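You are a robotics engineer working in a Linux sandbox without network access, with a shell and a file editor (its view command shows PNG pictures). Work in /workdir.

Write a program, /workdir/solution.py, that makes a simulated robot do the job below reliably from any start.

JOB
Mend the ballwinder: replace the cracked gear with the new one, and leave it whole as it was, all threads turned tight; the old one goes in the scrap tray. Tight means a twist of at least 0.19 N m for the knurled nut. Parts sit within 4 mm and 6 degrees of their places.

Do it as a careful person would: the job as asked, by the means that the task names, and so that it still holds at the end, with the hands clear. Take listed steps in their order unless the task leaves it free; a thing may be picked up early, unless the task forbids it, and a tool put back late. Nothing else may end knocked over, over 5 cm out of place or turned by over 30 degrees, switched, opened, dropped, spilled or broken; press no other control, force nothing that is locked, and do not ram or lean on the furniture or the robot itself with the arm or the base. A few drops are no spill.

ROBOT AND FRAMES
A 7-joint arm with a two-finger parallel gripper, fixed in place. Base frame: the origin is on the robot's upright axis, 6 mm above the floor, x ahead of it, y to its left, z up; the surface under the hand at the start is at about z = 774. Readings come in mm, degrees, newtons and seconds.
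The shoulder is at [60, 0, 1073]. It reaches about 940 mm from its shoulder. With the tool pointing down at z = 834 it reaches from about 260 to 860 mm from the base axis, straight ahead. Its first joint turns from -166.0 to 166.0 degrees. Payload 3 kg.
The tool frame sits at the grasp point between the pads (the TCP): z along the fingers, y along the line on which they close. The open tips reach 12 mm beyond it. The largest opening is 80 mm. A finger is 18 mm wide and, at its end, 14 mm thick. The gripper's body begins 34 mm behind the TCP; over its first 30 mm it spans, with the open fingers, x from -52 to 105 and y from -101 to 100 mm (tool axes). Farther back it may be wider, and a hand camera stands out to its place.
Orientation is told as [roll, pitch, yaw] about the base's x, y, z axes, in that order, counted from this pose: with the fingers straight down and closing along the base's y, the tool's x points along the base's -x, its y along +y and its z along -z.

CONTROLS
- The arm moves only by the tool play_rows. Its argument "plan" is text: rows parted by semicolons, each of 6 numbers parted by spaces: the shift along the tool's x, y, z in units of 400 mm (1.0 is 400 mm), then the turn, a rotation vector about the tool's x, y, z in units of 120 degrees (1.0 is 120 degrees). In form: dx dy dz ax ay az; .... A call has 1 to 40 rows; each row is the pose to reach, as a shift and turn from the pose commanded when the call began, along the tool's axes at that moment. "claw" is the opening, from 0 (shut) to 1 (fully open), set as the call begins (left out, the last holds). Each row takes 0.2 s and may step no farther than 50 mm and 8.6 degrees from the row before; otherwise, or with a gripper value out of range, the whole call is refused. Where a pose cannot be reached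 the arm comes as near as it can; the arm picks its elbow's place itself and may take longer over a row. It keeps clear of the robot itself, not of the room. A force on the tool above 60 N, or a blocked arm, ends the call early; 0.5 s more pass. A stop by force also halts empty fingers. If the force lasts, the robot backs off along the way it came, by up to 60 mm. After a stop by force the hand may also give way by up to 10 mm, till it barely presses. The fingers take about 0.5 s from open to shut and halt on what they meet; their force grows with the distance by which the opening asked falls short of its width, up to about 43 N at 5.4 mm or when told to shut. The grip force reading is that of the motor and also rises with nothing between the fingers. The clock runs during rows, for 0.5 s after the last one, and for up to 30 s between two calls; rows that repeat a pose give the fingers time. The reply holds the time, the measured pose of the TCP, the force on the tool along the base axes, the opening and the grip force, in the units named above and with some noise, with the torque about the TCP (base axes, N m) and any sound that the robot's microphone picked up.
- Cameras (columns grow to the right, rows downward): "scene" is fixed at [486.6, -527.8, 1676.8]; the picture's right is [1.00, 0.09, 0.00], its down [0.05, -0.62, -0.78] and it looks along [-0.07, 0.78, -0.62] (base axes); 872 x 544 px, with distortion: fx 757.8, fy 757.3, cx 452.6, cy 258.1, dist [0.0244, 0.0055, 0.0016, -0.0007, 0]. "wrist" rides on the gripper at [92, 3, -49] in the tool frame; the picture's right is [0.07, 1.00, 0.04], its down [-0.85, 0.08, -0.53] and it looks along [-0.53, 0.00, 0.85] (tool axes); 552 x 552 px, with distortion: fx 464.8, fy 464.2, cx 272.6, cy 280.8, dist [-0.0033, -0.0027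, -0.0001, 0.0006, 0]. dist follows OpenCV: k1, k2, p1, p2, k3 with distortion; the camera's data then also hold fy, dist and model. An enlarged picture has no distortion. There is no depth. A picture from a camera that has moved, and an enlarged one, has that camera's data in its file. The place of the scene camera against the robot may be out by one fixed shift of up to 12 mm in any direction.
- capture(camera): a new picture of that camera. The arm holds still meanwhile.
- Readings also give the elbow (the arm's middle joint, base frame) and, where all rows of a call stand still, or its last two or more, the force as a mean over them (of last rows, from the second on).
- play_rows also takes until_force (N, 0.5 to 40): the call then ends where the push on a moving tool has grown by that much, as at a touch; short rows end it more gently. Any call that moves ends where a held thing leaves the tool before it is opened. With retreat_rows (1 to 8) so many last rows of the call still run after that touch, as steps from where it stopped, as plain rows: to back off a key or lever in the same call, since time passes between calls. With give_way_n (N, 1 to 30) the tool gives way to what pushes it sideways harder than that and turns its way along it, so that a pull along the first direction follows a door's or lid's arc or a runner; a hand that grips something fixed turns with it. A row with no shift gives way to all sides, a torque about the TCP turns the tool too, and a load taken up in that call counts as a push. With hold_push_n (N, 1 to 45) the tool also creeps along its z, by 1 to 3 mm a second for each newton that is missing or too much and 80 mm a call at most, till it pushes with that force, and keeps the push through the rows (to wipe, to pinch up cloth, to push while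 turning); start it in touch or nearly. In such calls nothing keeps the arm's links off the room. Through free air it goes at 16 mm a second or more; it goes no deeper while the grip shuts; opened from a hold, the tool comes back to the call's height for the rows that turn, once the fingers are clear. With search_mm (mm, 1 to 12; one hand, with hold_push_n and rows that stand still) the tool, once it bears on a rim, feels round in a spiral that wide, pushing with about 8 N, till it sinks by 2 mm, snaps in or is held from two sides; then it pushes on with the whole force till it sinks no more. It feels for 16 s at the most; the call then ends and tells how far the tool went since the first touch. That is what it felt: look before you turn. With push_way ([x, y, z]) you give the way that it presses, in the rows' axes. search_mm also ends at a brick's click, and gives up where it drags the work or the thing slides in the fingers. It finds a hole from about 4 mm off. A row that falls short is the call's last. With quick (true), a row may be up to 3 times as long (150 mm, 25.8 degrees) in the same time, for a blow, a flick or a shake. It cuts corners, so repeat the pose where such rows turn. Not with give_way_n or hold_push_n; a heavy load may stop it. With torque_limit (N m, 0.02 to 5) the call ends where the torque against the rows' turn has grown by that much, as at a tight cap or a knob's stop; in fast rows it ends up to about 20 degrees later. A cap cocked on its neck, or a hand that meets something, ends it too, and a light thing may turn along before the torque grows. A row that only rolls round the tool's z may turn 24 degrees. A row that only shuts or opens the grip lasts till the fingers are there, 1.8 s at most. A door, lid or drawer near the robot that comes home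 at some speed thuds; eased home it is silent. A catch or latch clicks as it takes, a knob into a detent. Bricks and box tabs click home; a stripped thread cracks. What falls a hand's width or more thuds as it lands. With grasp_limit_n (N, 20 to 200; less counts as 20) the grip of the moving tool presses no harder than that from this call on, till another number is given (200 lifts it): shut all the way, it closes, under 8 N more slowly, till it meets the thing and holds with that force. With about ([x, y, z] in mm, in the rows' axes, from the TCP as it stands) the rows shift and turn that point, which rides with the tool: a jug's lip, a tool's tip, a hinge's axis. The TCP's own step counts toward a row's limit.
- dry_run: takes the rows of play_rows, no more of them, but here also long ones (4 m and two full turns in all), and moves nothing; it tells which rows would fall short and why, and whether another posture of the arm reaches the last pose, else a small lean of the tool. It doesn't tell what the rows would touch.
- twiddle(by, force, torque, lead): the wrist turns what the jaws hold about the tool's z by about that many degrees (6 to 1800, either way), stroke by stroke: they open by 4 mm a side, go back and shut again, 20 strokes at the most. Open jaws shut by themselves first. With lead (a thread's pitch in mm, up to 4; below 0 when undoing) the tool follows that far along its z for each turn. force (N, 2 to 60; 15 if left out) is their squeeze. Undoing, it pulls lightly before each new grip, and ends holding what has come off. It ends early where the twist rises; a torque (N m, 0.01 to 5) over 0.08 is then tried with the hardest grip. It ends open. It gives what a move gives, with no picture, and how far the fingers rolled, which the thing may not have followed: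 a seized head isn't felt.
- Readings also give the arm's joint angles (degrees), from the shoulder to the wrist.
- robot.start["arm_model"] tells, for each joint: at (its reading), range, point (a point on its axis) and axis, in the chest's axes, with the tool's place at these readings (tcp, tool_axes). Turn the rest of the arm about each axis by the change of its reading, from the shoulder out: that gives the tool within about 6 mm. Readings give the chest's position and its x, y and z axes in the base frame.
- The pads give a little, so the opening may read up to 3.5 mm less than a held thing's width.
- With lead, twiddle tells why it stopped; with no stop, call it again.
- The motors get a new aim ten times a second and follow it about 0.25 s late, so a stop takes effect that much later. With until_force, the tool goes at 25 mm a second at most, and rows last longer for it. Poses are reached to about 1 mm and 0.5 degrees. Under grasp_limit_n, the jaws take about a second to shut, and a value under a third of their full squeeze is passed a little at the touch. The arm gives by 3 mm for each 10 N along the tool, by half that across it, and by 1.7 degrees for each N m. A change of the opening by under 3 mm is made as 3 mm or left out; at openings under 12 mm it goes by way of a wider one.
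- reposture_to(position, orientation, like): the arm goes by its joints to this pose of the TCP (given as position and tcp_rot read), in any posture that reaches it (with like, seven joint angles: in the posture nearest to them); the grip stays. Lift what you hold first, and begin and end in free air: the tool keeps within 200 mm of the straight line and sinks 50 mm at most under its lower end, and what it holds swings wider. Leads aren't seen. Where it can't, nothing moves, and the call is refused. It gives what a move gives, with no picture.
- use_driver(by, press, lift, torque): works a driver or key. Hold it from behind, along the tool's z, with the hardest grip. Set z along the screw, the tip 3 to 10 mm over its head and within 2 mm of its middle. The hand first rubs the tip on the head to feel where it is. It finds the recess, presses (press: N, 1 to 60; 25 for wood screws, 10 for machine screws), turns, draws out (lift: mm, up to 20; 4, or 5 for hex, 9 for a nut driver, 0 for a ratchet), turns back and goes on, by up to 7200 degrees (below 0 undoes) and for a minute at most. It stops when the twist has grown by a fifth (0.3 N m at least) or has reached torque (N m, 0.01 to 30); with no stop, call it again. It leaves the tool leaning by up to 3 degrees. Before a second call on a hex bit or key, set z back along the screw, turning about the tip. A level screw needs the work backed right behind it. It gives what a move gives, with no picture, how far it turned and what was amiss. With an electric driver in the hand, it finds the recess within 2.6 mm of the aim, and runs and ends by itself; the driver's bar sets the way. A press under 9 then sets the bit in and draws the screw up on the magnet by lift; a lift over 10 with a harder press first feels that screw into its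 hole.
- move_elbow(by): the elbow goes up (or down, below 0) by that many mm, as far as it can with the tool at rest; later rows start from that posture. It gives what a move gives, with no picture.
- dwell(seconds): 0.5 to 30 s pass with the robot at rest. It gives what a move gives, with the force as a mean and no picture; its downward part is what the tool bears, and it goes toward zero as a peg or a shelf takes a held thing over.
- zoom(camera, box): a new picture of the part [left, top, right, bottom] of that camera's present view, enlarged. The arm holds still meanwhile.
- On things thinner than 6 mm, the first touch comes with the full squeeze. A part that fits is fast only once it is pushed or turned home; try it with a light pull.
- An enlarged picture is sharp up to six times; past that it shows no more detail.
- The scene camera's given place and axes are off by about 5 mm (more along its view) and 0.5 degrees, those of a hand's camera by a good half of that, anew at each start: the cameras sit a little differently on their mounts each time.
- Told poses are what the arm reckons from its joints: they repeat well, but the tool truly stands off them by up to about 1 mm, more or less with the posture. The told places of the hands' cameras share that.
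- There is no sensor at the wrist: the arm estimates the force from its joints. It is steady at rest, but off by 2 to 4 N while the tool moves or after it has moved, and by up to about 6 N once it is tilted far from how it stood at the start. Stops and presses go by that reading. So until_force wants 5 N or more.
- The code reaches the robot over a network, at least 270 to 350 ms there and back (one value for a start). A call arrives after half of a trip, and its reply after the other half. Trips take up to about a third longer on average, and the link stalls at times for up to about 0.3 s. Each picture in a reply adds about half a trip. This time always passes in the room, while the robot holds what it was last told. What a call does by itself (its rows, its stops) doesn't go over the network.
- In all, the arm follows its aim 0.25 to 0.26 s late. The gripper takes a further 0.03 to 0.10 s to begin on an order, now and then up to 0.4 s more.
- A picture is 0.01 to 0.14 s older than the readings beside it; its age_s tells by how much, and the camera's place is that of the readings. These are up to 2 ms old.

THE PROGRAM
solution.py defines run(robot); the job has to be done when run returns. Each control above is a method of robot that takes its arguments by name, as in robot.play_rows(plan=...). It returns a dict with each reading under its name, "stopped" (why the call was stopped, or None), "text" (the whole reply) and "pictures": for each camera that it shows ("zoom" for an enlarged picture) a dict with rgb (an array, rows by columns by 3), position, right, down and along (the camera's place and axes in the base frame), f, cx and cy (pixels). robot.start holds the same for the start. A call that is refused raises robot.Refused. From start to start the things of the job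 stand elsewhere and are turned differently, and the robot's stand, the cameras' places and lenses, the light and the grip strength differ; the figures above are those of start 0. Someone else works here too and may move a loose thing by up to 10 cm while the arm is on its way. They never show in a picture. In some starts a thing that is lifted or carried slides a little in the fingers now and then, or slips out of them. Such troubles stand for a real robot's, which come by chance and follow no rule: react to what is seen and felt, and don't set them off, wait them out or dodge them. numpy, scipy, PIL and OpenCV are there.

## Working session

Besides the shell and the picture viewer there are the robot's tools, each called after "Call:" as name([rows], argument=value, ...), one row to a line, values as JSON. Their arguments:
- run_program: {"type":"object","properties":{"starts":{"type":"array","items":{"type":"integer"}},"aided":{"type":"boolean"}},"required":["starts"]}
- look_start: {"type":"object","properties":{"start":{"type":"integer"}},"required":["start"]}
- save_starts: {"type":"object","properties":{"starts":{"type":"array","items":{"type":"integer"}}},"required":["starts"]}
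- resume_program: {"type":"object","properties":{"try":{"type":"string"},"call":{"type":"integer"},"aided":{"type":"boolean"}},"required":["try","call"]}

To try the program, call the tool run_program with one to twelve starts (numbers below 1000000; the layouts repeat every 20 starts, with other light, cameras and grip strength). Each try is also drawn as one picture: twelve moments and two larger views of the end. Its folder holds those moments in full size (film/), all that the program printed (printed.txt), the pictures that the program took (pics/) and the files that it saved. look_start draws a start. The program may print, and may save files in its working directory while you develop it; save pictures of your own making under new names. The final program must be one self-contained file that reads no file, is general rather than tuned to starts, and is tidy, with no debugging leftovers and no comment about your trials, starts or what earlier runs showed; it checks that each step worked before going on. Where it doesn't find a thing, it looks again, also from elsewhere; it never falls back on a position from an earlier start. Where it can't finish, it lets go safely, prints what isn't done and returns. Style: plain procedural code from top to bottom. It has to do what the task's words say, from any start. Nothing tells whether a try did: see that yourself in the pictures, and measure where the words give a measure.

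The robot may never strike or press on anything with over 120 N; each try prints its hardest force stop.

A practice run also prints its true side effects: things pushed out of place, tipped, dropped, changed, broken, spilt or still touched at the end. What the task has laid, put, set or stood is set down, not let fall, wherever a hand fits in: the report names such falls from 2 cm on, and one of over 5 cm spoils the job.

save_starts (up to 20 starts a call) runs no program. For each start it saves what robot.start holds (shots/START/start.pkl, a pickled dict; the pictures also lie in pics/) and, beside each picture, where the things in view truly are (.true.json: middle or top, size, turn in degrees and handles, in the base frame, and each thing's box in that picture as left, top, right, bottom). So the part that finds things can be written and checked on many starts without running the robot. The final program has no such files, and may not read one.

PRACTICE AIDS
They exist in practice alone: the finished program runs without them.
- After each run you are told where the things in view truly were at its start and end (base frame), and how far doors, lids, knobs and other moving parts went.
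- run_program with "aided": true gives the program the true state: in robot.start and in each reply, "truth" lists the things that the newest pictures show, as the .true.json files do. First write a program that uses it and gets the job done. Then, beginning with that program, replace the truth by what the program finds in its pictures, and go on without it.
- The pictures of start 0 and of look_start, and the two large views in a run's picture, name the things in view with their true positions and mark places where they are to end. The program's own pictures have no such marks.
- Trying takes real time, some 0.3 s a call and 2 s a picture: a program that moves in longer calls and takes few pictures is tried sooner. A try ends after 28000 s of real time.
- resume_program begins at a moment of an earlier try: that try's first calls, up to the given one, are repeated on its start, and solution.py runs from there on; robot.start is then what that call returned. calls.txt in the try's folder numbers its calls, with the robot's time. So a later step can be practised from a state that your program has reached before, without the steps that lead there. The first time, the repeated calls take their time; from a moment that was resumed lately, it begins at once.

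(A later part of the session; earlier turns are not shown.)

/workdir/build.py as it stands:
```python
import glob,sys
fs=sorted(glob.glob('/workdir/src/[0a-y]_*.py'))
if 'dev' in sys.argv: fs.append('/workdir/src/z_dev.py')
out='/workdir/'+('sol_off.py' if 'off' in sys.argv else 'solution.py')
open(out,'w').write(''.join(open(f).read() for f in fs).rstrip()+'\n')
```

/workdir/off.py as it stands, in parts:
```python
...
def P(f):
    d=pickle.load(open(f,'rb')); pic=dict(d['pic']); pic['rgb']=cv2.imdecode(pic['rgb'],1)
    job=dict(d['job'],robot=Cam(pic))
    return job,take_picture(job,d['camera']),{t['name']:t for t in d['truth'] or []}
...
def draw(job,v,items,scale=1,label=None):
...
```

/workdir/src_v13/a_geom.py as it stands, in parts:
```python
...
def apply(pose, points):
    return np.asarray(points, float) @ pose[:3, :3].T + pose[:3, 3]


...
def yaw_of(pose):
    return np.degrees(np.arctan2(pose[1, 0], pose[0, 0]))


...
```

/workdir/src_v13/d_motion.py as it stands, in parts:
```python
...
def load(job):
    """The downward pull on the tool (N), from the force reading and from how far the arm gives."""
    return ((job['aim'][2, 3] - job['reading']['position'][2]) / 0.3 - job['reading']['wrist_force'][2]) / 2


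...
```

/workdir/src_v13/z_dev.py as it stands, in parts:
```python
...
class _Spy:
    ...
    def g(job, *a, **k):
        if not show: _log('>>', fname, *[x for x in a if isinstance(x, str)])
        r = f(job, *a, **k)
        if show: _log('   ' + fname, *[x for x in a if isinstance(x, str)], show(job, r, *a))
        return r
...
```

```bash
cd /workdir && cat src/e_look.py
```

```text
# ---------------------------------------------------------------- finding things

SURE_FIT, GOOD_FIT, FAIR_FIT = 0.55, 0.5, 0.42


def overview(job, point, yaw, height):
    """A picture of the point, taken with the fingers that high over it."""
    pose = hand(point + height * UP, yaw)
    eye = pose @ job['camera']
    pose[:3, 3] += point - eye[:3, 3] - eye[:3, 2] * (point[2] - eye[2, 3]) / eye[2, 2]
    outward = (pose[:3, 3] - SHOULDER) * [1, 1, 0]
    pose[:3, 3] += unit(outward) * (max(0.0, 300 - np.linalg.norm(outward)) - 1.2 * overreach(pose))
    travel(job, pose, **({} if job['held'] else {'claw': 1.0}))
    return look(job)


def look(job):
    """A wrist picture. What the hand holds is measured in it, since it may have slid or swivelled in the fingers."""
    view, name = take_picture(job, 'wrist'), job['held']
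    if not name:
        return view
    tool = tool_pose(job['reading'])
    held, shape = tool @ job['grip'], GEAR if 'gear' in name else PARTS[name]['shape']
    spread = (0.05, 0.2, 1, 0.1, 1 if name == 'crank' else 0.1, 1 if 'gear' in name else 0.2)
    hub, droops = level(apply(held, 5 * UP), yaw_of(held)), range(0, 43, 7) if name == 'crank' else []
    guesses = [held] + [hub @ frame(axes=turn('y', -droop)) @ frame(-5 * UP) for droop in droops]
    fits = [fit(job, [view], shape, raised(guess, -slide), spread, tool[:3, :3])
            for guess in guesses for slide in np.arange(-3, 14, 1.5)]
    quality, pose = max(fits, key=lambda item: item[0] - 0.01 * remoteness(item[1], held))
    if quality > 0.25 and remoteness(pose, held) > 1:
        held = pose if name == 'crank' else raised(held, pose[2, 3] - held[2, 3])
        job['grip'] = np.linalg.inv(tool) @ held
    return behind(job, view, shape, held)


def ground_colours(job, views, points):
    """The logarithm of each point's colour, from the picture that has it nearest its middle; NaN if unseen."""
    colours, nearest = np.full(points.shape, np.nan), np.full(points.shape[:2], np.inf)
    for view in views:
        pixels = project(job, view, points)
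        away = np.linalg.norm(pixels - view['centre'], axis=2)
        better = in_sight(job, view, points.reshape(-1, 3)).reshape(away.shape) & (away < nearest)
        colours[better], nearest[better] = np.log(colours_at(view, pixels).clip(0) + 8)[better], away[better]
    return colours


def find_board(job, views, height):
    """Sets the purple board's pose (y away from the robot) and size. Tells whether it was seen."""
    points = square_grid(1100, 5).reshape(441, 441, 3) + height * UP
    red, green, blue = np.moveaxis(ground_colours(job, views, points), 2, 0)
    tint = np.nan_to_num(np.minimum(blue - green, red - green + 0.3), nan=-1)
    broad = cv2.blur(tint.clip(0, 0.3), (71, 71)) * (np.linalg.norm(points[..., :2], axis=2) < 880)
    near = np.linalg.norm(points - points.reshape(-1, 3)[np.argmax(broad)], axis=2) < 550
    purple = near & (tint > max(0.0, np.sort(tint[near])[-1500] - 0.2))
    purple = cv2.morphologyEx(purple.astype(np.uint8), cv2.MORPH_OPEN, np.ones((3, 3)))
    _, labels, stats, _ = cv2.connectedComponentsWithStats(purple)
    patch = (labels > 0) & (stats[labels, cv2.CC_STAT_AREA] > 400)
    if patch.sum() < 1500:
        return False
    middle, sides, yaw = cv2.minAreaRect(points[patch][:, :2].astype(np.float32))
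    board = level((*middle, height), yaw + 90 * (sides[1] > sides[0]))
    job['board'] = spun(board, 180 * (board[:2, 1] @ (board[:2, 3] - SHOULDER[:2]) < 0))
    job['board size'] = np.sort(sides)[::-1] + 5
    return True


def sighting(job, view, pose):
    points, normals = outline(job, view, shape_of(job, 'winder'), pose, 300)
    return view, points, normals, project(job, view, apply(sized(job, pose), points))


def first_sight(job):
    """Finds the board in the scene picture, else by looking round with the wrist, and then the winder on it."""
    start, height = job['aim'], TABLE_HEIGHT + BOARD_HEIGHT
    views = [take_picture(job, 'wrist')]
    job['camera'] = np.linalg.inv(start) @ views[0]['told']
    job['where']['winder'] = frame(height * UP)
    for aside in (0, 5, -35, 35, -70, 70):
        if aside:
            ahead = bearing(start) + aside
            views.append(overview(job, apply(level((60, 0, height), ahead), (600, 0, 0)), ahead, 350))
        if find_board(job, views if aside else [take_picture(job, 'scene')], height):
            view = overview(job, job['board'][:3, 3] + 40 * UP, bearing(job['board']) + aside, 270)
            quality, pose = best_of(found for rise in (-24, -12, 0, 12, 24) for found in match(
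                job, view, shape_of(job, 'winder'), raised(job['board'], rise), 150, 180 if aside else 40, ANY_WAY))
            if quality > GOOD_FIT:
                job['where']['winder'] = level(pose[:3, 3], yaw_of(pose))
                return sighting(job, view, pose)
    raise Mishap('the ballwinder was not found')


def agree(job, sightings):
    """Sets the camera's seat on its bracket and the winder's size and pose so that all sightings agree."""
    winder = job['where']['winder']

    def misfit(values):
        job['mount'], job['scale'] = nudged(np.eye(4), values[:6]), 1 + values[6] / 100
        job['where']['winder'] = spun(frame(values[7:10]) @ winder, values[10])
        errors = [np.sum((project(job, view, apply(sized(job, job['where']['winder']), points)) - pixels) * normals, 1)
                  for view, points, normals, pixels in sightings]
        return np.r_[np.concatenate(errors) / 4, values[:7] / [3, 3, 3, 0.3, 0.3, 0.3, 4]]

    misfit(least_squares(misfit, np.zeros(11), loss='soft_l1').x)


def calibrate(job):
    """Looks at the winder from all round, then touches the spool's top for the true height."""
    sightings = [first_sight(job)]
    for yaw, height, aside in ((-80, 170, 0), (-30, 160, 40), (30, 150, -40), (90, 200, 0), (160, 150, 0)):
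        winder = job['where']['winder']
        view = overview(job, apply(winder, (aside, 0, 40)), bearing(winder) + yaw, height)
        quality, pose = best_of(found for rise in (-14, -7, 0, 7, 14) for found in match(
            job, view, shape_of(job, 'winder'), raised(winder, rise), 36, 2, ANY_WAY))
        if quality > GOOD_FIT:
            sightings.append(sighting(job, view, pose))
            agree(job, sightings)
    if len(sightings) < 5:
        raise Mishap('the ballwinder could not be measured')
    top = on_winder(job, (SPOOL_X, 0, SPOOL_TOP))
    touch = hand(top[:3, 3] + FINGERTIP * UP, yaw_of(top) + 90)
    travel(job, touch, claw=0.0)
    if not feel(job, raised(touch, -12), force=6, stride=1.5):
        raise Mishap('the spool was not felt where it was seen')
    error = job['aim'][2, 3] - touch[2, 3]
    job['where']['winder'] = raised(job['where']['winder'], error)
    job['mount'] = frame(-error * job['camera'][2, :3]) @ job['mount']
    return [view for view, *_ in sightings]


def map_ground(job, views):
    """Notes where something may be set down: on the board, and where the table in front of it is bare."""
    half = job['board size'] / 2
    x, y = np.meshgrid(np.arange(-350, 351, 5.0), np.arange(-half[1] - 155, half[1], 5.0), indexing='ij')
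    beyond = np.maximum(abs(x) - half[0], abs(y) - half[1])
    points = apply(job['board'], np.stack([x, y, -BOARD_HEIGHT * (beyond > 0)], 2))
    colours = ground_colours(job, views, points)
    unlike = colours - np.nanmedian(colours[(beyond > 15) & (abs(x) < 200)], axis=0)
    like_table = (np.ptp(unlike, axis=2) < 0.4) & (abs(unlike.mean(2) + 0.3) < 1.1)
    job['ground'] = points, (beyond < -15) | (beyond > 15) & like_table


def free_places(job, name):
    """Places for a part, clear of the other things and of where something has gone wrong, each with a cost."""
    points, bare = job['ground']
    along, length, depth = PARTS[name]['berth']
    taken = clearances(obstacles(job, name)[2:], points + 8 * UP).min(0) < 10
    for pose in job['failed']:
        bare = bare & (np.linalg.norm(points[..., :2] - pose[:2, 3], axis=2) > 15)
    unfit = 15000 - cv2.blur(15000.0 - np.maximum(1500 * ~bare, 15000 * taken), (depth // 5 + 1, length // 5 + 1),
                             borderType=cv2.BORDER_CONSTANT)
    astray = apply(np.linalg.inv(job['board']), points) - (along, -job['board size'][1] / 2 - 80, -BOARD_HEIGHT)
    costs, places = np.linalg.norm(astray * (0.3, 1, 5), axis=2) + unfit, []
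    for _ in range(25):
        best = np.unravel_index(np.argmin(costs), costs.shape)
        places.append((costs[best], level(points[best], yaw_of(job['board']))))
        costs[np.linalg.norm(points - points[best], axis=2) < 35] = np.inf
    return places


def unhidden(job, views, name):
    """The pictures, without what the board and the winder hide of this thing."""
    if name == 'winder':
        return views
    x, y = job['board size'] / 2 / job['scale'] - 3
    views = [behind(job, view, block(-x, x, -y, y, -BOARD_HEIGHT, -3), job['board']) for view in views]
    return [behind(job, view, shape_of(job, 'winder', name), job['where']['winder']) for view in views]


def likely_shapes(job, name):
    doubt = name == 'winder' and job['astray'] in job['fitted']
    return [shape_of(job, name)] + [shape_of(job, name, job['astray'])] * doubt


def with_teeth(job, views, name, quality, pose):
    """A gear's fit, checked and turned by its teeth. The other gear does not count."""
    if 'gear' not in name:
        return quality, pose
    other = job['where'].get('old gear' if name == 'new gear' else 'new gear', np.eye(4))
    wave = max((tooth_wave(job, view, pose, 23.3, 20) for view in views), key=abs)
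    return (quality * min(1.0, abs(wave) / 0.06) * (distance(pose, other) > 15),
            pose @ level((0, 0, 0), np.degrees(np.angle(-wave)) / 20))


def sight(job, view, name):
    """How well the picture shows a thing about where it was last known, and its pose."""
    view, = unhidden(job, [view], name)
    return best_of(with_teeth(job, [view], name, *found) for shape in likely_shapes(job, name)
                   for found in match(job, view, shape, job['where'][name], 12, 0 if is_round(name) else 4))


def attitudes(name, fallen):
    """The ways in which a thing may stand or, if it has fallen, lie."""
    if name == 'tray':
        return [turn('z', yaw) * [size, size, 1] for yaw in range(0, 90, 10) for size in np.arange(0.88, 1.24, 0.02)]
    if is_round(name):
        return [turn('xz', (roll, yaw)) for roll in range(0, 181 if fallen else 1, 15)
                for yaw in np.linspace(0, 360, 1 + int(24 * np.sin(np.radians(roll))), endpoint=False)]
    rolls = (0, -20, 20) if name == 'cover' else (0, -25, 25, -60, 60, -90, 90, -115, 115, -155, 155, 180)
    leans = [(roll, pitch) for roll in rolls for pitch in (0, -20, 20)] if fallen else [(0, 0)]
    return [turn('xyz', (*lean, yaw)) for lean in leans for yaw in range(-84, 276 if name == 'crank' else 90, 12)]


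def scan(job, views, name, spot, fallen):
    """How well pictures from several sides show a thing within some 150 mm of the spot, and its pose."""
    views, bodies, found = unhidden(job, views, name), obstacles(job, name), []
    heading = turn('z', yaw_of(job['where'][name]))
    for shape in likely_shapes(job, name):
        step = max(2.5, np.ptp(shape['start'], axis=0).max() / 18)
        pyramid = [[shrunk(view, (2.5 / step) ** power) for view in views] for power in (1, 0.5, 0)]
        heights = (-BOARD_HEIGHT, 0, 13, 23, 32, 41, 53, 66)[:8 if fallen else 2]
        shifts = np.vstack([square_grid(50, step) + height * UP for height in heights])
        poses = [resting(job, name, spot, heading @ axes) for axes in attitudes(name, fallen)]
        poses = [frame(tile) @ pose for tile in square_grid(100, 100) for pose in poses]
        for pose in search(job, pyramid[0], shape, poses, shifts, 30 if fallen or name == 'tray' else 8):
            for pictures in pyramid:
                quality, pose = fit(job, pictures, shape, pose, [3, 3, 3] + [4 * (name in PARTS)] * 2 + [4])
            quality *= min(1, 2 * share_in_sight(job, views, shape, pose))
            if name == 'nut':
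                quality *= min(1, 1.5 * black_share(job, views, apply(pose, circle(7, 11))))
            if name == 'tray':
                buried = clearances(bodies, apply(pose, rectangle(-28, 28, -28, 28, 8))).min(0) < 0
                quality *= buried.sum() < 2
            if name in PARTS:
                quality -= 0.02 * np.clip(abs(clearances(bodies, corners_of(job, name, pose)).min()) - 2, 0, 8)
            found.append(with_teeth(job, views, name, quality, pose))
    return best_of(found)


def seek(job, name):
    """Searches for a thing round where it was last known and, unless it is plain to see there, farther off."""
    last, found = job['where'][name], []
    for x, y in ((0, 0), (0, -130), (200, -40), (-200, -40), (0, 100), (400, -40), (-400, -40)):
        spot = apply(np.linalg.inv(job['board']), last[:3, 3]) + (x, y, 0)
        spot = apply(job['board'], np.clip(spot, (-330, -200, 0), (330, 60, 0)))
        views = [overview(job, spot, bearing(frame(spot)) + yaw, 220) for yaw in (-85, -5, 75, 155)]
        found += [scan(job, views, name, spot, fallen) for fallen in {False, name in PARTS}]
        quality, pose = best_of(found)
        if quality > (FAIR_FIT if name == 'winder' else SURE_FIT):
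            break
    if quality < FAIR_FIT:
        raise Mishap(f'the {name} was not found')
    job['where'][name] = level(pose[:3, 3], yaw_of(pose)) if name in PARTS and stands(job, pose) else pose


def approach(job, name, hand_pose, **options):
    """Hovers over the hand's pose at a thing, once that thing is seen to be in place. Gives the view from there."""
    for _ in range(6):
        before = job['where'][name]
        travel(job, hand_pose(), **options)
        view = look(job)
        quality, pose = sight(job, view, name)
        if quality > GOOD_FIT or (quality > FAIR_FIT and distance(before, pose) < 2):
            job['where'][name] = pose
            if distance(before, pose) < 8:
                return view
        else:
            seek(job, name)
            if not stands(job, job['where'][name]):
                raise Mishap(f'the {name} has fallen over')
            if distance(before, job['where'][name]) < 3:
                travel(job, hand_pose(), **options)
                return view
    raise Mishap(f'the {name} could not be made out')


def pose_on_pin(job, view, name):
    """How well a part is seen on its pin, its height over its seat, and its pose. Without the nut, the crank droops."""
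    seat, facts, views = seat_of(job, name), PARTS[name], unhidden(job, [view], name)
    spread = (0.5, 0.3, 0.5, 0.5, 2, 2) if name == 'crank' else (0.3, 0.3, 1, 0.3, 0.3, 0.3)
    fits = [fit(job, views, facts['shape'], raised(seat, rise) @ drooping(droop), spread, seat[:3, :3])
            for rise in range(0, facts['pin'], 2) for droop in range(0, 17 if name == 'crank' else 1, 4)]
    quality, pose = max(fits, key=lambda item: item[0] - 0.005 * distance(item[1], seat))
    return quality, pose[2, 3] - seat[2, 3] - 0.2 * tilt_of(pose), pose


def locate(job, name):
    """Finds out where a part has come to rest after leaving the fingers."""
    last = job['where'][name]
    if name in job['fitted'] or np.linalg.norm(difference(last, seat_of(job, name))[:2]) < 40:
        job['fitted'][name] = 0.0
        for yaw in hand_yaw(job['aim']), bearing(last) + 10, bearing(last) + 130:
            view = approach(job, 'winder', lambda: hand(seat_of(job, name)[:3, 3], yaw), claw=1.0)
            quality, rise, _ = pose_on_pin(job, view, name)
            if quality > SURE_FIT:
                job['fitted'][name], job['astray'] = rise if rise > SEATED else 0.0, None
                return
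        del job['fitted'][name]
    if stands(job, last):
        job['where'][name] = level(last[:3, 3], yaw_of(last))
        approach(job, name, lambda: hand_on(job, name, job['where'][name], usual_grip(job, name)), claw=1.0)
    else:
        seek(job, name)
    job['astray'] = None


def survey(job):
    """Finds the winder, the free ground, the new gear and the tray. Tells whether that worked."""
    job.update(mount=np.eye(4), scale=1.0, where={})
    try:
        views = calibrate(job)
        job['board'][2, 3] = job['where']['winder'][2, 3]
        board, winder = job['board'], job['where']['winder']
        ends = [overview(job, apply(board, (x, -90, 0)), yaw_of(board) + 90, 360) for x in (-160, 160)]
        find_board(job, views + ends, board[2, 3])
        map_ground(job, [behind(job, view, shape_of(job, 'winder'), winder) for view in ends])
        for name, x in (('new gear', 200), ('tray', -200)):
            job['where'][name] = job['board'] @ frame((x, 0, 0))
            seek(job, name)
    except Mishap as mishap:
        print(f'Trouble: {mishap}.')
        return False
    return True
```

```bash
cd /workdir && cat src/f_handle.py; cat src/z_dev.py
```

```text
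# ---------------------------------------------------------------- the nut

MOST_TURNS = 12
SNUG, TIGHT = 0.12, 0.19  # N m
LIGHT_PUSH, FIRM_PUSH = 1.7, 9.0  # mm by which the arm is made to give; the firm push keeps the winder from sliding


def rolls(pose, degrees, twist=23.9):
    count = int(np.ceil(abs(degrees) / twist))
    return [pose] + [spun(pose, degrees * (step + 1) / count) for step in range(count)]


def pressed_turn(pose, push, degrees):
    """The push is aimed a little toward the shoulder, since the arm yields outward under it."""
    pressed = frame(-push * turn('z', bearing(pose)) @ (0.16, 0, 1)) @ pose
    return way(pose, pressed, 3) + rolls(pressed, degrees, 10)


def unscrew(job):
    """Loosens the gripped nut, turns it off in strokes, pulling lightly, and ends holding it."""
    start, loosened, stroke = job['aim'], 50, 165
    play(job, pressed_turn(start, FIRM_PUSH, loosened) + [spun(start, loosened)])
    for _ in range(MOST_TURNS * 360 // stroke):
        start = raised(start, stroke / 360 * THREAD_LEAD)
        end = spun(start, stroke)
        play(job, [job['aim']] * 3 + rolls(raised(spun(start, loosened), 1), stroke - loosened)
             + [raised(end, 2)] * 2, claw=0.0)
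        if job['reading']['gripper_width'] < 0.7 * PARTS['nut']['width']:
            raise Mishap('the fingers lost the nut')
        if load(job) < 3 and comes_free(job, 6, force=5, stride=0.8):
            return
        play(job, way(job['aim'], end) + [end] + rolls(end, -stroke), claw=opening(job, 'nut') / 80)
        trim(job)
        loosened = 0
    raise Mishap('the nut does not come off')


def nut_swing(job):
    """The hand's first yaw for a stroke on the nut and the stroke's length, keeping it clear of the spool."""
    seat = seat_of(job, 'nut')
    first = yaw_of(seat) + 48
    return first, float(np.clip(wrist_turn(hand(seat[:3, 3], first)) + 155, 35, 94))


def start_nut(job):
    """Gives the nut its first stroke and tries it with a light pull."""
    first, swing = nut_swing(job)
    rest, stroke = job['aim'], wrap(first - swing - hand_yaw(job['aim']))
    play(job, pressed_turn(rest, LIGHT_PUSH, stroke) + [spun(rest, stroke)] * 2, torque_limit=0.25)
    if comes_free(job, 6, force=5, stride=0.6):
        raise Mishap('the nut has not caught the thread')


def turns_along(job):
    """Whether the winder is seen to have turned with the nut."""
    views, winder, nut = [shrunk(look(job), 0.4)], job['where']['winder'], seat_of(job, 'nut')
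    guesses = [spun(nut, -angle) @ np.linalg.inv(nut) @ winder for angle in range(0, 75, 3)]
    quality, pose = best_of(fit(job, views, shape_of(job, 'winder'), guess, ON_THE_LEVEL) for guess in guesses)
    if quality > FAIR_FIT and wrap(yaw_of(winder) - yaw_of(pose)) > 7:
        job['where']['winder'] = pose
        return True
    return False


def screw_on(job):
    """Runs the nut down, lightly at first and pressing firmly near its seat, then tightens it in small steps. The
    torque reading drifts as the arm moves, so the twist is taken as what it drops by when the fingers let go. The
    nut counts as tight when several such twists together exceed what is asked by more than their error, or when the
    winder turns along in spite of the push, which takes more still."""
    first, swing = nut_swing(job)
    start = hand((on_pin(job, 'nut') @ np.linalg.inv(usual_grip(job, 'nut')))[:3, 3], first)
    travel(job, start, claw=opening(job, 'nut') / 80)
    if lower(job, start, 10, 0) > 3:
        raise Mishap('the fingers were held up over the nut')
    twists, surplus, turned, used = [0.0], 0.0, 0.0, 0.0
    while turned < MOST_TURNS * 360 and sum(twist > SNUG for twist in twists[-16:]) < 12:
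        snug, sunk = max(twists[-3:]) > SNUG, turned / 360 * THREAD_LEAD
        back = used if not snug else min(used, 45) if used > swing - 5 else 0
        used -= back
        rest = spun(raised(start, -sunk), -used)
        play(job, rolls(spun(rest, -back), back))
        push, squeeze = (FIRM_PUSH, 200) if snug or job['fitted']['nut'] - sunk < 2 else (LIGHT_PUSH, 20)
        stroke, limit = (5, 0.8) if snug else (swing, 0.25)
        stopped = play(job, [rest] * 4 + pressed_turn(rest, push, -stroke),
                       claw=0.0, grasp_limit_n=squeeze, torque_limit=limit)
        loaded = job['reading']
        set_jaws(job, opening(job, 'nut'))
        if loaded['gripper_width'] < 0.7 * PARTS['nut']['width']:
            raise Mishap('the fingers lost the nut')
        twists.append(limit if stopped else loaded['ft_torque'][2] - job['reading']['ft_torque'][2])
        surplus = max(0.0, surplus + min(twists[-1] - TIGHT, 0.15))
        if surplus > 0.24 or (snug and turns_along(job)):
            print(f'The nut is tightened with about {twists[-1]:.2f} N m.')
            return
        stroke = wrap(hand_yaw(rest) - hand_yaw(job['aim']))
        turned, used = turned + stroke, used + stroke
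    raise Mishap('the nut does not come tight')


# ---------------------------------------------------------------- taking and placing

ASIDES = [(0, 0)] + [(1.4, angle) for angle in range(0, 360, 60)] + [(2.5, angle) for angle in range(30, 360, 60)]
# The yaws to which a seated part is turned in the end. The crank is left a little ahead, since the nut drags it back.
LAST_TURNS = {'cover': [0], 'spool': [0], 'crank': [-2, 4]}


def grasp(job, name, goal, width):
    job['astray'] = name
    if lower(job, goal, 10, 0) > 3:
        raise Mishap(f'the fingers were held up over the {name}')
    if abs(set_jaws(job, 0) - width) > 3:
        raise Mishap(f'the fingers did not close on the {name}')


def lift(job, name, grip):
    job['held'], job['grip'] = name, grip
    job['fitted'].pop(name, None)
    rise = 15 if stands(job, job['where'][name]) else PARTS[name]['pin'] * job['scale'] + 5
    if not comes_free(job, rise, force=8, stride=3):
        job['held'] = None
        raise Mishap(f'the {name} is stuck')


def take(job, name):
    """Takes an upright part in the grip that fits it to the winder."""
    fitted = name in job['fitted']

    def part_pose():
        return on_pin(job, name) if fitted else job['where'][name]

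    def hand_pose():
        pose = hand_on(job, name, part_pose(), usual_grip(job, name))
        return spun(pose, -90 - wrist_turn(pose)) if fitted and name == 'nut' else pose

    view = approach(job, 'winder' if fitted else name, hand_pose, claw=1.0)
    goal, part = hand_pose(), part_pose()
    if fitted and name == 'crank':
        part = pose_on_pin(job, view, name)[2]
        job['crank turn'] = wrap(yaw_of(part) - yaw_of(job['where']['winder']))
        goal = spun(goal, job['crank turn'])
    job['where'][name] = part
    set_jaws(job, opening(job, name))
    grasp(job, name, goal, PARTS[name]['width'] * job['scale'])
    if fitted and name == 'nut':
        unscrew(job)
    lift(job, name, np.linalg.inv(goal) @ part)


def pick_up(job, name):
    """Takes a part that has fallen over or is hard to get at."""
    _, goal, width = best_in_reach(job, pinches(job, name))
    travel(job, goal, claw=(width + 10) / 80)
    grasp(job, name, goal, width)
    lift(job, name, np.linalg.inv(goal) @ job['where'][name])


def let_go(job):
    """Opens a little and then, lest the part cling to a pad, as far as there is room."""
    name, job['held'] = job['held'], None
    job['where'][name] = tool_pose(job['reading']) @ job['grip']
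    bodies, gap = obstacles(job, name), set_jaws(job, job['reading']['gripper_width'] + 12)
    while gap < 80 and clearances(bodies, hand_points(raised(job['aim'], 4), gap + 16)).min() > 3:
        gap += 10
    set_jaws(job, gap)
    back_off(job)
    locate(job, name)


def height_over(job, goal, doubt):
    """How far the held part is over the goal. If by more than the doubt, it may only have slid in the fingers."""
    if doubt < (job['aim'] @ job['grip'] - goal)[2, 3] < doubt + 8:
        look(job)
    return (job['aim'] @ job['grip'] - goal)[2, 3]


def set_downs(job, name):
    """Ways to set the held part down as nearly upright as the grip allows, each as its cost and the hand's pose. A part
    that will fall over again needs room for the hand to come at it from the other side."""
    bodies, attitude, choices = obstacles(job, name), righted(job, name, job['grip']), []
    for price, place in free_places(job, name):
        if any(cost < price for cost, _ in choices):
            break
        for angle in {'cover': [0], 'crank': range(30, 240, 15)}.get(name, range(0, 360, 15)):
            tool = spun(place, angle) @ attitude @ np.linalg.inv(job['grip'])
            again = nudged(tool, np.r_[5 * UP, 85 * unit(np.cross(UP, tool[:3, 2]))])
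            cost = awkwardness(job, bodies, raised(tool, 1), job['reading']['gripper_width'] + 12)
            if cost < BLOCKED:
                cost += min(400, awkwardness(job, bodies[1:], again, 60)) if tilt_of(attitude) > 40 else 0
                choices.append((price + cost, tool))
    return choices


def park(job, name):
    if not job['held']:
        (take if is_handy(job, name) else pick_up)(job, name)
    _, goal = best_in_reach(job, set_downs(job, name))
    place = goal @ job['grip']
    travel(job, goal, hover=False)
    look(job)
    lower(job, place @ np.linalg.inv(job['grip']), 10, 12)
    if abs(height_over(job, place, 6)) > 8:
        raise Mishap(f'the {name} did not meet the table where it should')
    let_go(job)


def scrap(job, name):
    def floor():
        return level(job['where']['tray'][:3, 3] + 3 * UP, yaw_of(job['where']['tray']))

    take(job, name)
    approach(job, 'tray', lambda: hand_on(job, name, floor(), job['grip']))
    lower(job, hand_on(job, name, floor(), job['grip']), 22, 12)
    if abs(height_over(job, floor(), 6)) > 7:
        raise Mishap('the old gear did not meet the floor of the tray')
    let_go(job)


def slip_on(job, name, seat):
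    """Lowers the held part over its pin. Where it is held up, it is twisted under a light push and, if that is no
    help, lifted and tried a little aside."""
    facts, home = PARTS[name], STARTED if name in ('nut', 'spool') else SEATED
    for radius, angle in ASIDES:
        goal = frame(radius * turn('z', angle)[:, 0]) @ seat @ np.linalg.inv(job['grip'])
        if tilt_of(goal) < 168:
            raise Mishap(f'the {name} has swivelled in the fingers')
        for twist in (0, *facts['twists']):
            if twist:
                pressed = raised(job['aim'], -2)
                play(job, way(pressed, raised(spun(goal, twist), pressed[2, 3] - goal[2, 3]), twist=2))
            lower(job, spun(goal, twist), facts['pin'] + 6, 10)
            height = height_over(job, seat, home)
            if height < -6:
                raise Mishap(f'the {name} met nothing at its seat')
            if height < home:
                return
        feel(job, raised(goal, job['aim'][2, 3] - goal[2, 3] + 3), stride=0.6)
    raise Mishap(f'the {name} does not go onto its seat')


def mount(job, name):
    def hand_pose(yaw=0.0):
        pose = hand_on(job, name, spun(seat_of(job, name), yaw), job['grip'])
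        return spun(pose, nut_swing(job)[0] - hand_yaw(pose)) if name == 'nut' else pose

    take(job, name)
    view = approach(job, 'winder', hand_pose)
    yaw = job['crank turn'] if name == 'crank' else 0.0
    if name == 'new gear':
        view = behind(job, view, CASE, job['where']['winder'])
        wave = sum(tooth_wave(job, view, on_winder(job, (x, 0, 15.1)), radius, teeth)
                   for x, radius, teeth in ((CRANK_X, 33, 28), (SPOOL_X, 13.7, 12)))
        yaw = -np.degrees(np.angle(wave)) / 20
    goal = hand_pose(yaw)
    slip_on(job, name, goal @ job['grip'])
    if name == 'nut':
        start_nut(job)
    for ahead in LAST_TURNS.get(name, ()):
        back = wrap(hand_yaw(goal) - yaw + ahead - hand_yaw(job['aim']))
        play(job, way(job['aim'], spun(job['aim'], back), twist=4))
    let_go(job)


def fasten(job, name):
    if job['tight'] or job['fitted'].get(name, np.inf) > STARTED:
        job['tight'] = False
        mount(job, name)
    if job['fitted'].get(name, np.inf) > STARTED:
        raise Mishap('the nut is not on its thread')
    job['astray'] = name
    screw_on(job)
    job['tight'] = True
    back_off(job)


# ---- dev hooks
import pickle as _pk, time as _tm
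_D = dict(n=0, truth={})
def _truth(r):
    for t in r.get('truth') or []:
        _D['truth'][t['name']] = t
class _Spy:
    def __init__(s, robot): s.r = robot; s.start = robot.start; s.Refused = robot.Refused
    def capture(s, camera):
        _D['n'] += 1; r = s.r.capture(camera=camera); _truth(r); _D['last'] = r; return r
    def reposture_to(s, **kw):
        _D['n'] += 1; r = s.r.reposture_to(**kw); print('rep', _D['n'], [round(a) for a in r['joint angles'][:3]], r['stopped'] or '', end='; '); return r
    def dry_run(s, **kw):
        _D['n'] += 1; r = s.r.dry_run(**kw)
        if 'every row is in reach' not in r['text']: _log('   dry', _D['n'], r['text'][:60].replace('\n', ' '))
        return r
    def play_rows(s, **kw):
        _D['n'] += 1; r = s.r.play_rows(**kw); _truth(r)
        known = ('time','position','tcp_rot','wrist_force','ft_torque','gripper_width','grasp_force','elbow','chest position','chest axes','joint angles',"joints allow a turn about the tool's z of")
        with open('log.txt', 'a') as f:
            print(_D['n'], 'rows', kw['plan'].count(';') + 1, {k: (round(float(v), 2)) for k, v in kw.items() if k != 'plan'}, 't', r['time'], r['position'], r['tcp_rot'], 'F', r['wrist_force'], 'Tz', r['ft_torque'][2], 'w', r['gripper_width'],
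                  [l for l in r['text'].split('\n') if l.split(':')[0] not in known], file=f)
        job = _D.get('job'); b = _D['truth'].get('ballwinder base')
        if b:
            now = np.r_[b['centre'], b['yaw']]
            if np.abs(wrap(now - _D.setdefault('base', now))).max() > 2.5: _log('   BASE', _D['n'], wrap(now - _D['base'])); _D['base'] = now
        if job and job['held'] and r.get('truth'):
            t = [t for t in r['truth'] if t['name'] == _NAMES[job['held']]]
            if t:
                tool = tool_pose(r); v = (GEAR if 'gear' in job['held'] else PARTS[job['held']]['shape'])['start']
                off = apply(np.linalg.inv(tool), t[0]['centre']) - apply(sized(job, job['grip']), (v.min(0) + v.max(0)) / 2)
                dt = t[0]['tilt'] - tilt_of(tool @ job['grip'])
                if np.linalg.norm(off) > 2.2 or abs(dt) > 2.5:
                    _log('   INHAND', _D['n'], off.round(1), 'tilt', t[0]['tilt'], 'yaw', round(wrap(t[0]['yaw'] - yaw_of(tool @ job['grip']))))
        return r
_NAMES = {'spool': 'winding spool', 'nut': 'knurled nut', 'crank': 'crank', 'cover': 'gear cover', 'old gear': 'cracked gear', 'new gear': 'new gear'}
def _log(*a):
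    with open('log.txt', 'a') as f: print(*a, file=f)
_take = take_picture
def take_picture(job, camera):
    view = _take(job, camera); _D['job'] = job
    r = _D['last']; pic = dict(r['pictures'][camera]); pic['rgb'] = cv2.imencode('.png', np.asarray(pic['rgb']))[1]
    _pk.dump(dict(pic=pic, camera=camera, truth=r.get('truth'), job={k: ({a: b for a, b in v.items() if a != 'pictures'} if k == 'reading' else v) for k, v in job.items() if k != 'robot'}), open('p%03d.pkl' % _D['n'], 'wb'))
    _log(_D['n'], 'picture', camera)
    return view
_match = match
def match(job, view, shape, guess, reach, swing, *a, **k):
    m = _match(job, view, shape, guess, reach, swing, *a, **k)
    if reach == 12 and m: _log('   match', round(best_of(m)[0], 2), difference(best_of(m)[1], guess)[[0, 1, 2, 5]].round(1))
    return m
_feel = feel
def feel(job, goal, *a, **k):
    s = _feel(job, goal, *a, **k)
    _log('   feel', s, 'short by', round(job['aim'][2, 3] - goal[2, 3], 1))
    return s
def done(job):
    T = _D['truth']; w = job['where']['winder']
    if T:
        c = T['gear cover']; b = T['ballwinder base']; B = T.get('purple project board')
        print('scale %.3f true %.3f' % (job['scale'], c['size'][0] / 180), 'err', (w[:3, 3] - [*c['centre'][:2], b['foot_top_z'][0]]).round(1), 'yaw', round(wrap(yaw_of(w) - b['yaw']), 1), 'mount', difference(job['mount'], np.eye(4)).round(1),
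          'board', (job['board'][:2, 3] - B['centre'][:2]).round(), round(wrap(yaw_of(job['board']) - B['yaw']), 1), job['board size'].round(), B['size'])
_run = run
def run(robot):
    _run(_Spy(robot))
def _wrap(fname, show=None):
    f = globals()[fname]
    def g(job, *a, **k):
        if not show: _log('>>', fname, *[x for x in a if isinstance(x, str)])
        r = f(job, *a, **k)
        if show: _log('   ' + fname, *[x for x in a if isinstance(x, str)], show(job, r, *a))
        return r
    g.__name__ = fname
    globals()[fname] = g
for _n in ('take', 'park', 'scrap', 'mount', 'seek', 'unscrew', 'screw_on', 'slip_on', 'locate', 'start_nut', 'pick_up'): _wrap(_n)
_survey = survey
def survey(job):
    ok = _survey(job); ok and done(job); return ok
_init = Mishap.__init__
def _mis(s, *a):
    _init(s, *a); _log('!!', *a); print('call', _D['n'], end=' ')
Mishap.__init__ = _mis
_wrap('height_over', lambda job, r, *a: round(r, 1))
_wrap('lower', lambda job, r, *a: round(r, 1))
_wrap('pose_on_pin', lambda job, r, view, name: (round(r[0], 2), round(r[1], 1), difference(np.linalg.inv(seat_of(job, name)) @ r[2], np.eye(4)).round(1)))
def _err(job, name, pose):
    t = _D['truth'].get(dict(_NAMES, tray='scrap tray').get(name))
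    if not t or pose is None: return ''
    v = bulk_of(job, name)['start']
    return 'tilt', round(tilt_of(pose)), t['tilt'], 'err', (apply(sized(job, pose), (v.min(0) + v.max(0)) / 2) - t['centre']).round(1)
_wrap('scan', lambda job, r, views, name, spot, fallen: (fallen, round(r[0], 2), _err(job, name, r[1])))
DROPS = []
_travel = travel
def travel(job, goal, **options):
    import sys
    callers = {f.f_code.co_name for f in (sys._getframe(1), sys._getframe(2))}
    for d in DROPS:
        if job['held'] == d[0] and d[1] in callers:
            DROPS.remove(d)
            c = low_way(job, goal, options.get('hover', True))
            poses = [p for a, b in zip(c, c[1:]) for p in way(a, b, 20)]; k = int(d[2] * len(poses))
            _log('   TESTDROP', d)
            if k: play(job, poses[:k])
            play(job, (poses[k:] + poses[-1:] * 3)[:3], claw=1.0)
            set_jaws(job, 0)
    return _travel(job, goal, **options)
_wrap('load', lambda job, r: round(r, 1))
STEPS = [(globals()[s[0].__name__],) + tuple(s[1:]) for s in STEPS]
np.set_printoptions(suppress=True, linewidth=200, legacy='1.25')
```

```bash
cd /workdir && python3 build.py off && ls runs/068_start461 | head -20 && cat off.py && cat > t461.py <<'E'
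from off import *
import matplotlib
E
python3 - <<'E'
from off import *
import pickle
d=pickle.load(open('runs/068_start461/p131.pkl','rb'))
job=d['job']
pts,bare=job['ground']
print(job['board'],job['board size'])
img=np.uint8(bare.T[::-1]*255)
cv2.imwrite('v/g.png',cv2.resize(img,None,fx=5,fy=5,interpolation=0))
for k,v in job['where'].items(): print(k, apply(np.linalg.inv(job['board']),v[:3,3]).round())
for t in d['truth']: print(t['name'],t['centre'])
E
ls runs/068_start461/film; ls runs | grep 461
```

```text
calls.txt
film
film.png
log.txt
p002.pkl
p003.pkl
p005.pkl
p007.pkl
p009.pkl
p011.pkl
p013.pkl
p015.pkl
p022.pkl
p024.pkl
p026.pkl
p028.pkl
p033.pkl
p035.pkl
p038.pkl
p040.pkl
import os; os.system('python3 /workdir/build.py off')
from sol_off import *
import sol_off as S
import pickle,time,glob,json,sys
np.set_printoptions(suppress=True,linewidth=200,legacy='1.25')
class Cam:
    def __init__(s,pic): s.pic=pic
    def capture(s,camera): return dict(pictures={camera:s.pic})
def P(f):
    d=pickle.load(open(f,'rb')); pic=dict(d['pic']); pic['rgb']=cv2.imdecode(pic['rgb'],1)
    job=dict(d['job'],robot=Cam(pic))
    return job,take_picture(job,d['camera']),{t['name']:t for t in d['truth'] or []}
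def pics(run): return sorted(glob.glob(f'/workdir/runs/{run}/p[0-9]*.pkl'),key=lambda f:int(f.split('/p')[-1][:-4]))
def draw(job,v,items,scale=1,label=None):
    im=cv2.resize(v['image'].clip(0,255).astype(np.uint8)[...,::-1],None,fx=scale,fy=scale,interpolation=cv2.INTER_CUBIC)
    for k,(sh,pose) in enumerate(items):
        pts,_=outline(job,v,sh,pose)
        for u in project(job,v,apply(sized(job,pose),pts)):
            u=(u+.5)*scale-.5
            cv2.circle(im,(int(round(u[0])),int(round(u[1]))),1,[(0,0,255),(0,255,0),(255,0,255),(0,255,255)][k%4],-1)
    if label: cv2.putText(im,label,(4,18),0,0.6,(0,255,255),2)
    return im
def sheet(ims,cols,size=None,out='/workdir/v/a.png'):
    if size: ims=[cv2.resize(i,(size,size*ims[0].shape[0]//ims[0].shape[1]),interpolation=cv2.INTER_AREA) for i in ims]
    ims=list(ims)+[np.zeros_like(ims[0])]*(-len(ims)%cols)
    cv2.imwrite(out,np.vstack([np.hstack(ims[k:k+cols]) for k in range(0,len(ims),cols)]))
[[  0.65079133   0.75925664   0.         504.41177368]
 [ -0.75925664   0.65079133   0.         252.35293579]
 [  0.           0.           1.         810.01739752]
 [  0.           0.           0.           1.        ]] [617.82849121 228.43835449]
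winder [-50.  11.   0.]
new gear [179. -59.   1.]
tray [-260.   52.    1.]
spool [ 144. -195.  -23.]
nut [-264. -180.  -23.]
crank [-97.  -2.  63.]
ballwinder base [491.0, 290.0, 852.0]
large gear [439.0, 325.0, 853.0]
new gear [577.0, 78.0, 821.0]
gear cover [480.0, 297.0, 857.0]
winding spool [451.0, 16.0, 827.0]
crank [336.0, 150.0, 829.0]
knurled nut [196.0, 336.0, 795.0]
00_0s.png
01_28s.png
02_54s.png
03_109s.png
04_142s.png
05_177s.png
06_222s.png
07_277s.png
08_344s.png
09_429s.png
10_529s.png
11_641s.png
068_start461Traceback (most recent call last):
  File "<stdin>", line 10, in <module>
KeyError: 'centre'
```

```bash
cd /workdir && python3 - <<'E'
from off import *
ims=[]
for n in (22,24):
    job,v,T=P(f'runs/068_start461/p{n:03d}.pkl')
    ims.append(draw(job,v,[]))
g=cv2.imread('v/g.png'); g=cv2.resize(g,(1104,int(1104*g.shape[0]/g.shape[1])),interpolation=0)
cv2.imwrite('v/a.png',np.vstack([np.hstack(ims),g]))
E
```

```text
(no output)
```

View /workdir/v/a.png

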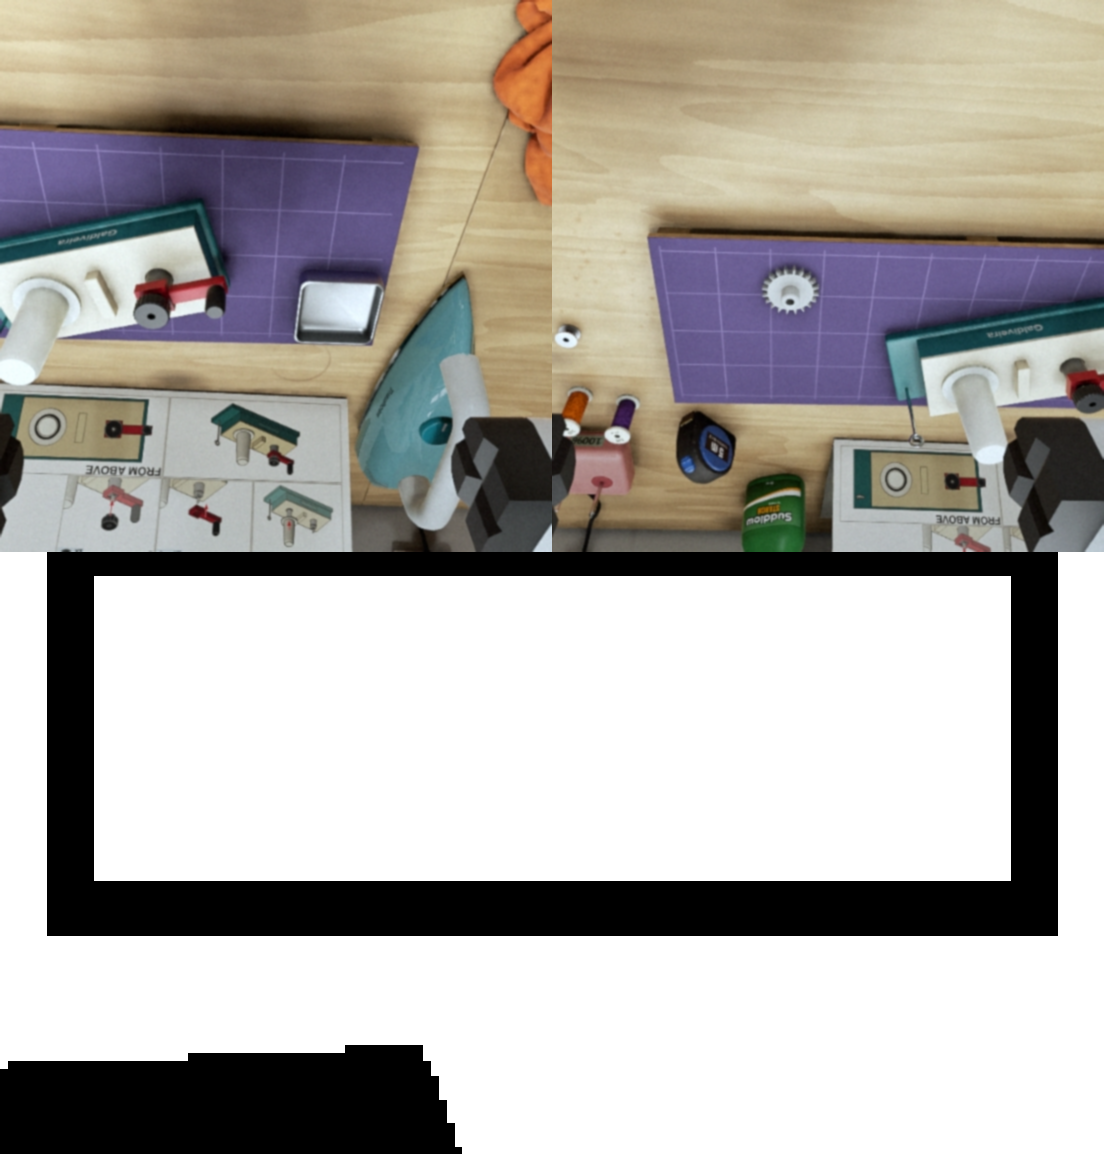

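```bash
cd /workdir && sed -n 1,40p runs/068_start461/log.txt | cut -c1-330; python3 - <<'E'
from off import *
for n in (15,22,24,26):
    job,v,T=P(f'runs/068_start461/p{n:03d}.pkl')
    print(n, job['board'][:3,3].round(), round(yaw_of(job['board'])), job['board size'], v['told'][:3,3].round(), job['aim'][:3,3].round())
print(T.get('purple project board'))
E
```

```text
2 picture wrist
3 picture scene
4 rows 10 {'claw': 1.0} t 4.4 [380.7, 168.7, 1108.1] [0.0, 0.2, 30.6] F [-0.8, 0.9, 1.0] Tz 0.02 w 80.1 []
5 picture wrist
6 rows 10 {'claw': 1.0} t 13.8 [409.6, 340.2, 1032.7] [0.3, -0.1, -45.3] F [-0.6, 2.1, 1.0] Tz 0.11 w 80.1 []
7 picture wrist
8 rows 7 {'claw': 1.0} t 17.2 [441.1, 256.7, 1011.0] [-0.2, 0.3, 5.5] F [-0.7, 0.5, -0.1] Tz -0.05 w 80.1 []
9 picture wrist
10 rows 8 {'claw': 1.0} t 20.7 [429.3, 255.7, 999.1] [-0.2, 0.1, 65.4] F [-1.2, 0.1, -0.8] Tz 0.07 w 80.1 []
11 picture wrist
12 rows 8 {'claw': 1.0} t 24.1 [551.0, 219.7, 1049.8] [0.0, -0.2, 125.4] F [-1.7, 0.2, -1.0] Tz 0.09 w 80.1 []
13 picture wrist
14 rows 9 {'claw': 1.0} t 27.5 [541.6, 324.1, 1000.6] [-0.3, -0.1, -164.4] F [-0.7, 0.9, 1.5] Tz 0.14 w 80.1 []
15 picture wrist
16 rows 18 {'claw': 0.0} t 32.8 [521.7, 269.2, 965.5] [-0.1, -0.3, 55.4] F [-1.7, 0.6, -0.2] Tz 0.19 w 0.0 []
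17 rows 4 {} t 34.4 [521.7, 268.8, 1025.6] [-0.1, -0.3, 55.7] F [-0.7, 0.2, 0.7] Tz -0.06 w 0.0 []
19 rows 2 {} t 38.2 [521.8, 269.3, 965.6] [0.0, 0.0, 55.7] F [-0.6, 0.6, 1.0] Tz -0.08 w 0.0 []
20 rows 21 {'until_force': 6.0} t 42.3 [522.1, 269.5, 947.1] [0.0, 0.0, 55.7] F [0.1, 0.4, 0.7] Tz 0.17 w 0.0 ["stopped in row 16: the force on the tool changed by as much as was asked; the commanded pose now lies on the row's line, as far along as the tool got"]
   feel True short by 11.6
21 rows 10 {'claw': 1.0} t 45.1 [236.5, 242.0, 1170.6] [-0.1, -0.3, 40.9] F [-0.2, 1.1, -1.5] Tz 0.09 w 79.5 []
22 picture wrist
23 rows 9 {'claw': 1.0} t 48.4 [386.8, -79.6, 1170.4] [0.0, 0.2, 40.6] F [-0.7, -0.2, 0.7] Tz 0.08 w 79.5 []
24 picture wrist
>> seek new gear
25 rows 15 {'claw': 1.0} t 53.6 [590.2, 211.6, 1029.2] [-0.3, 0.1, -75.1] F [-0.8, 0.2, 1.5] Tz 0.12 w 79.5 []
26 picture wrist
27 rows 11 {'claw': 1.0} t 57.1 [516.5, 76.6, 1029.4] [0.1, 0.1, 5.0] F [-1.5, 1.4, 0.7] Tz -0.03 w 79.5 []
28 picture wrist
29 rows 11 {'claw': 1.0} t 60.6 [638.9, -18.7, 1029.5] [0.4, 0.0, 85.1] F [-1.4, 0.6, -0.1] Tz 0.14 w 79.5 []
30 rows 3 {} t 62.1 [638.4, -19.0, 1090.2] [0.2, 0.0, 84.8] F [-0.4, 0.0, -0.5] Tz 0.12 w 79.5 []
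32 rows 2 {} t 65.8 [637.8, -18.5, 1029.4] [0.0, 0.0, 84.9] F [0.2, -0.6, 0.3] Tz 0.17 w 79.5 []
33 picture wrist
34 rows 11 {'claw': 1.0} t 69.3 [753.3, 83.5, 1029.5] [0.3, -0.2, 165.0] F [-0.3, -0.2, 0.0] Tz 0.05 w 79.5 []
35 picture wrist
   scan new gear (False, 0.73, ('tilt', 0, 0, 'err', array([-0.5, -0.2,  0.4])))
   scan new gear (True, 0.73, ('tilt', 0, 0, 'err', array([-0.5, -0.2,  0.4])))
>> seek tray
36 rows 20 {'claw': 1.0} t 103.2 [363.4, 382.1, 1030.1] [0.2, -0.2, 6.7] F [-0.7, -0.2, 0.2] Tz 0.18 w 79.5 []
37 rows 5 {'claw': 1.0} t 105.0 [265.6, 456.4, 1030.1] [0.2, 0.0, -33.0] F [-0.8, 0.3, 0.1] Tz 0.11 w 79.5 []
38 picture wrist
15 [507. 264. 798.] -49 [625.42108154 230.06535339] [ 624.  348. 1050.] [ 541.  324. 1000.]
22 [507. 264. 810.] -49 [625.42108154 230.06535339] [ 174.  185. 1220.] [ 236.  242. 1170.]
24 [507. 264. 810.] -49 [625.42108154 230.06535339] [ 323. -136. 1220.] [ 387.  -80. 1170.]
26 [504. 252. 810.] -49 [617.82849121 228.43835449] [ 567.  294. 1079.] [ 590.  212. 1030.]
{'name': 'purple project board', 'centre': [505.0, 253.0, 798.0], 'size': [616.0, 226.0, 24.0], 'yaw': -49.0, 'tilt': 0, 'foot_top_z': [786.0, 810.0]}
```

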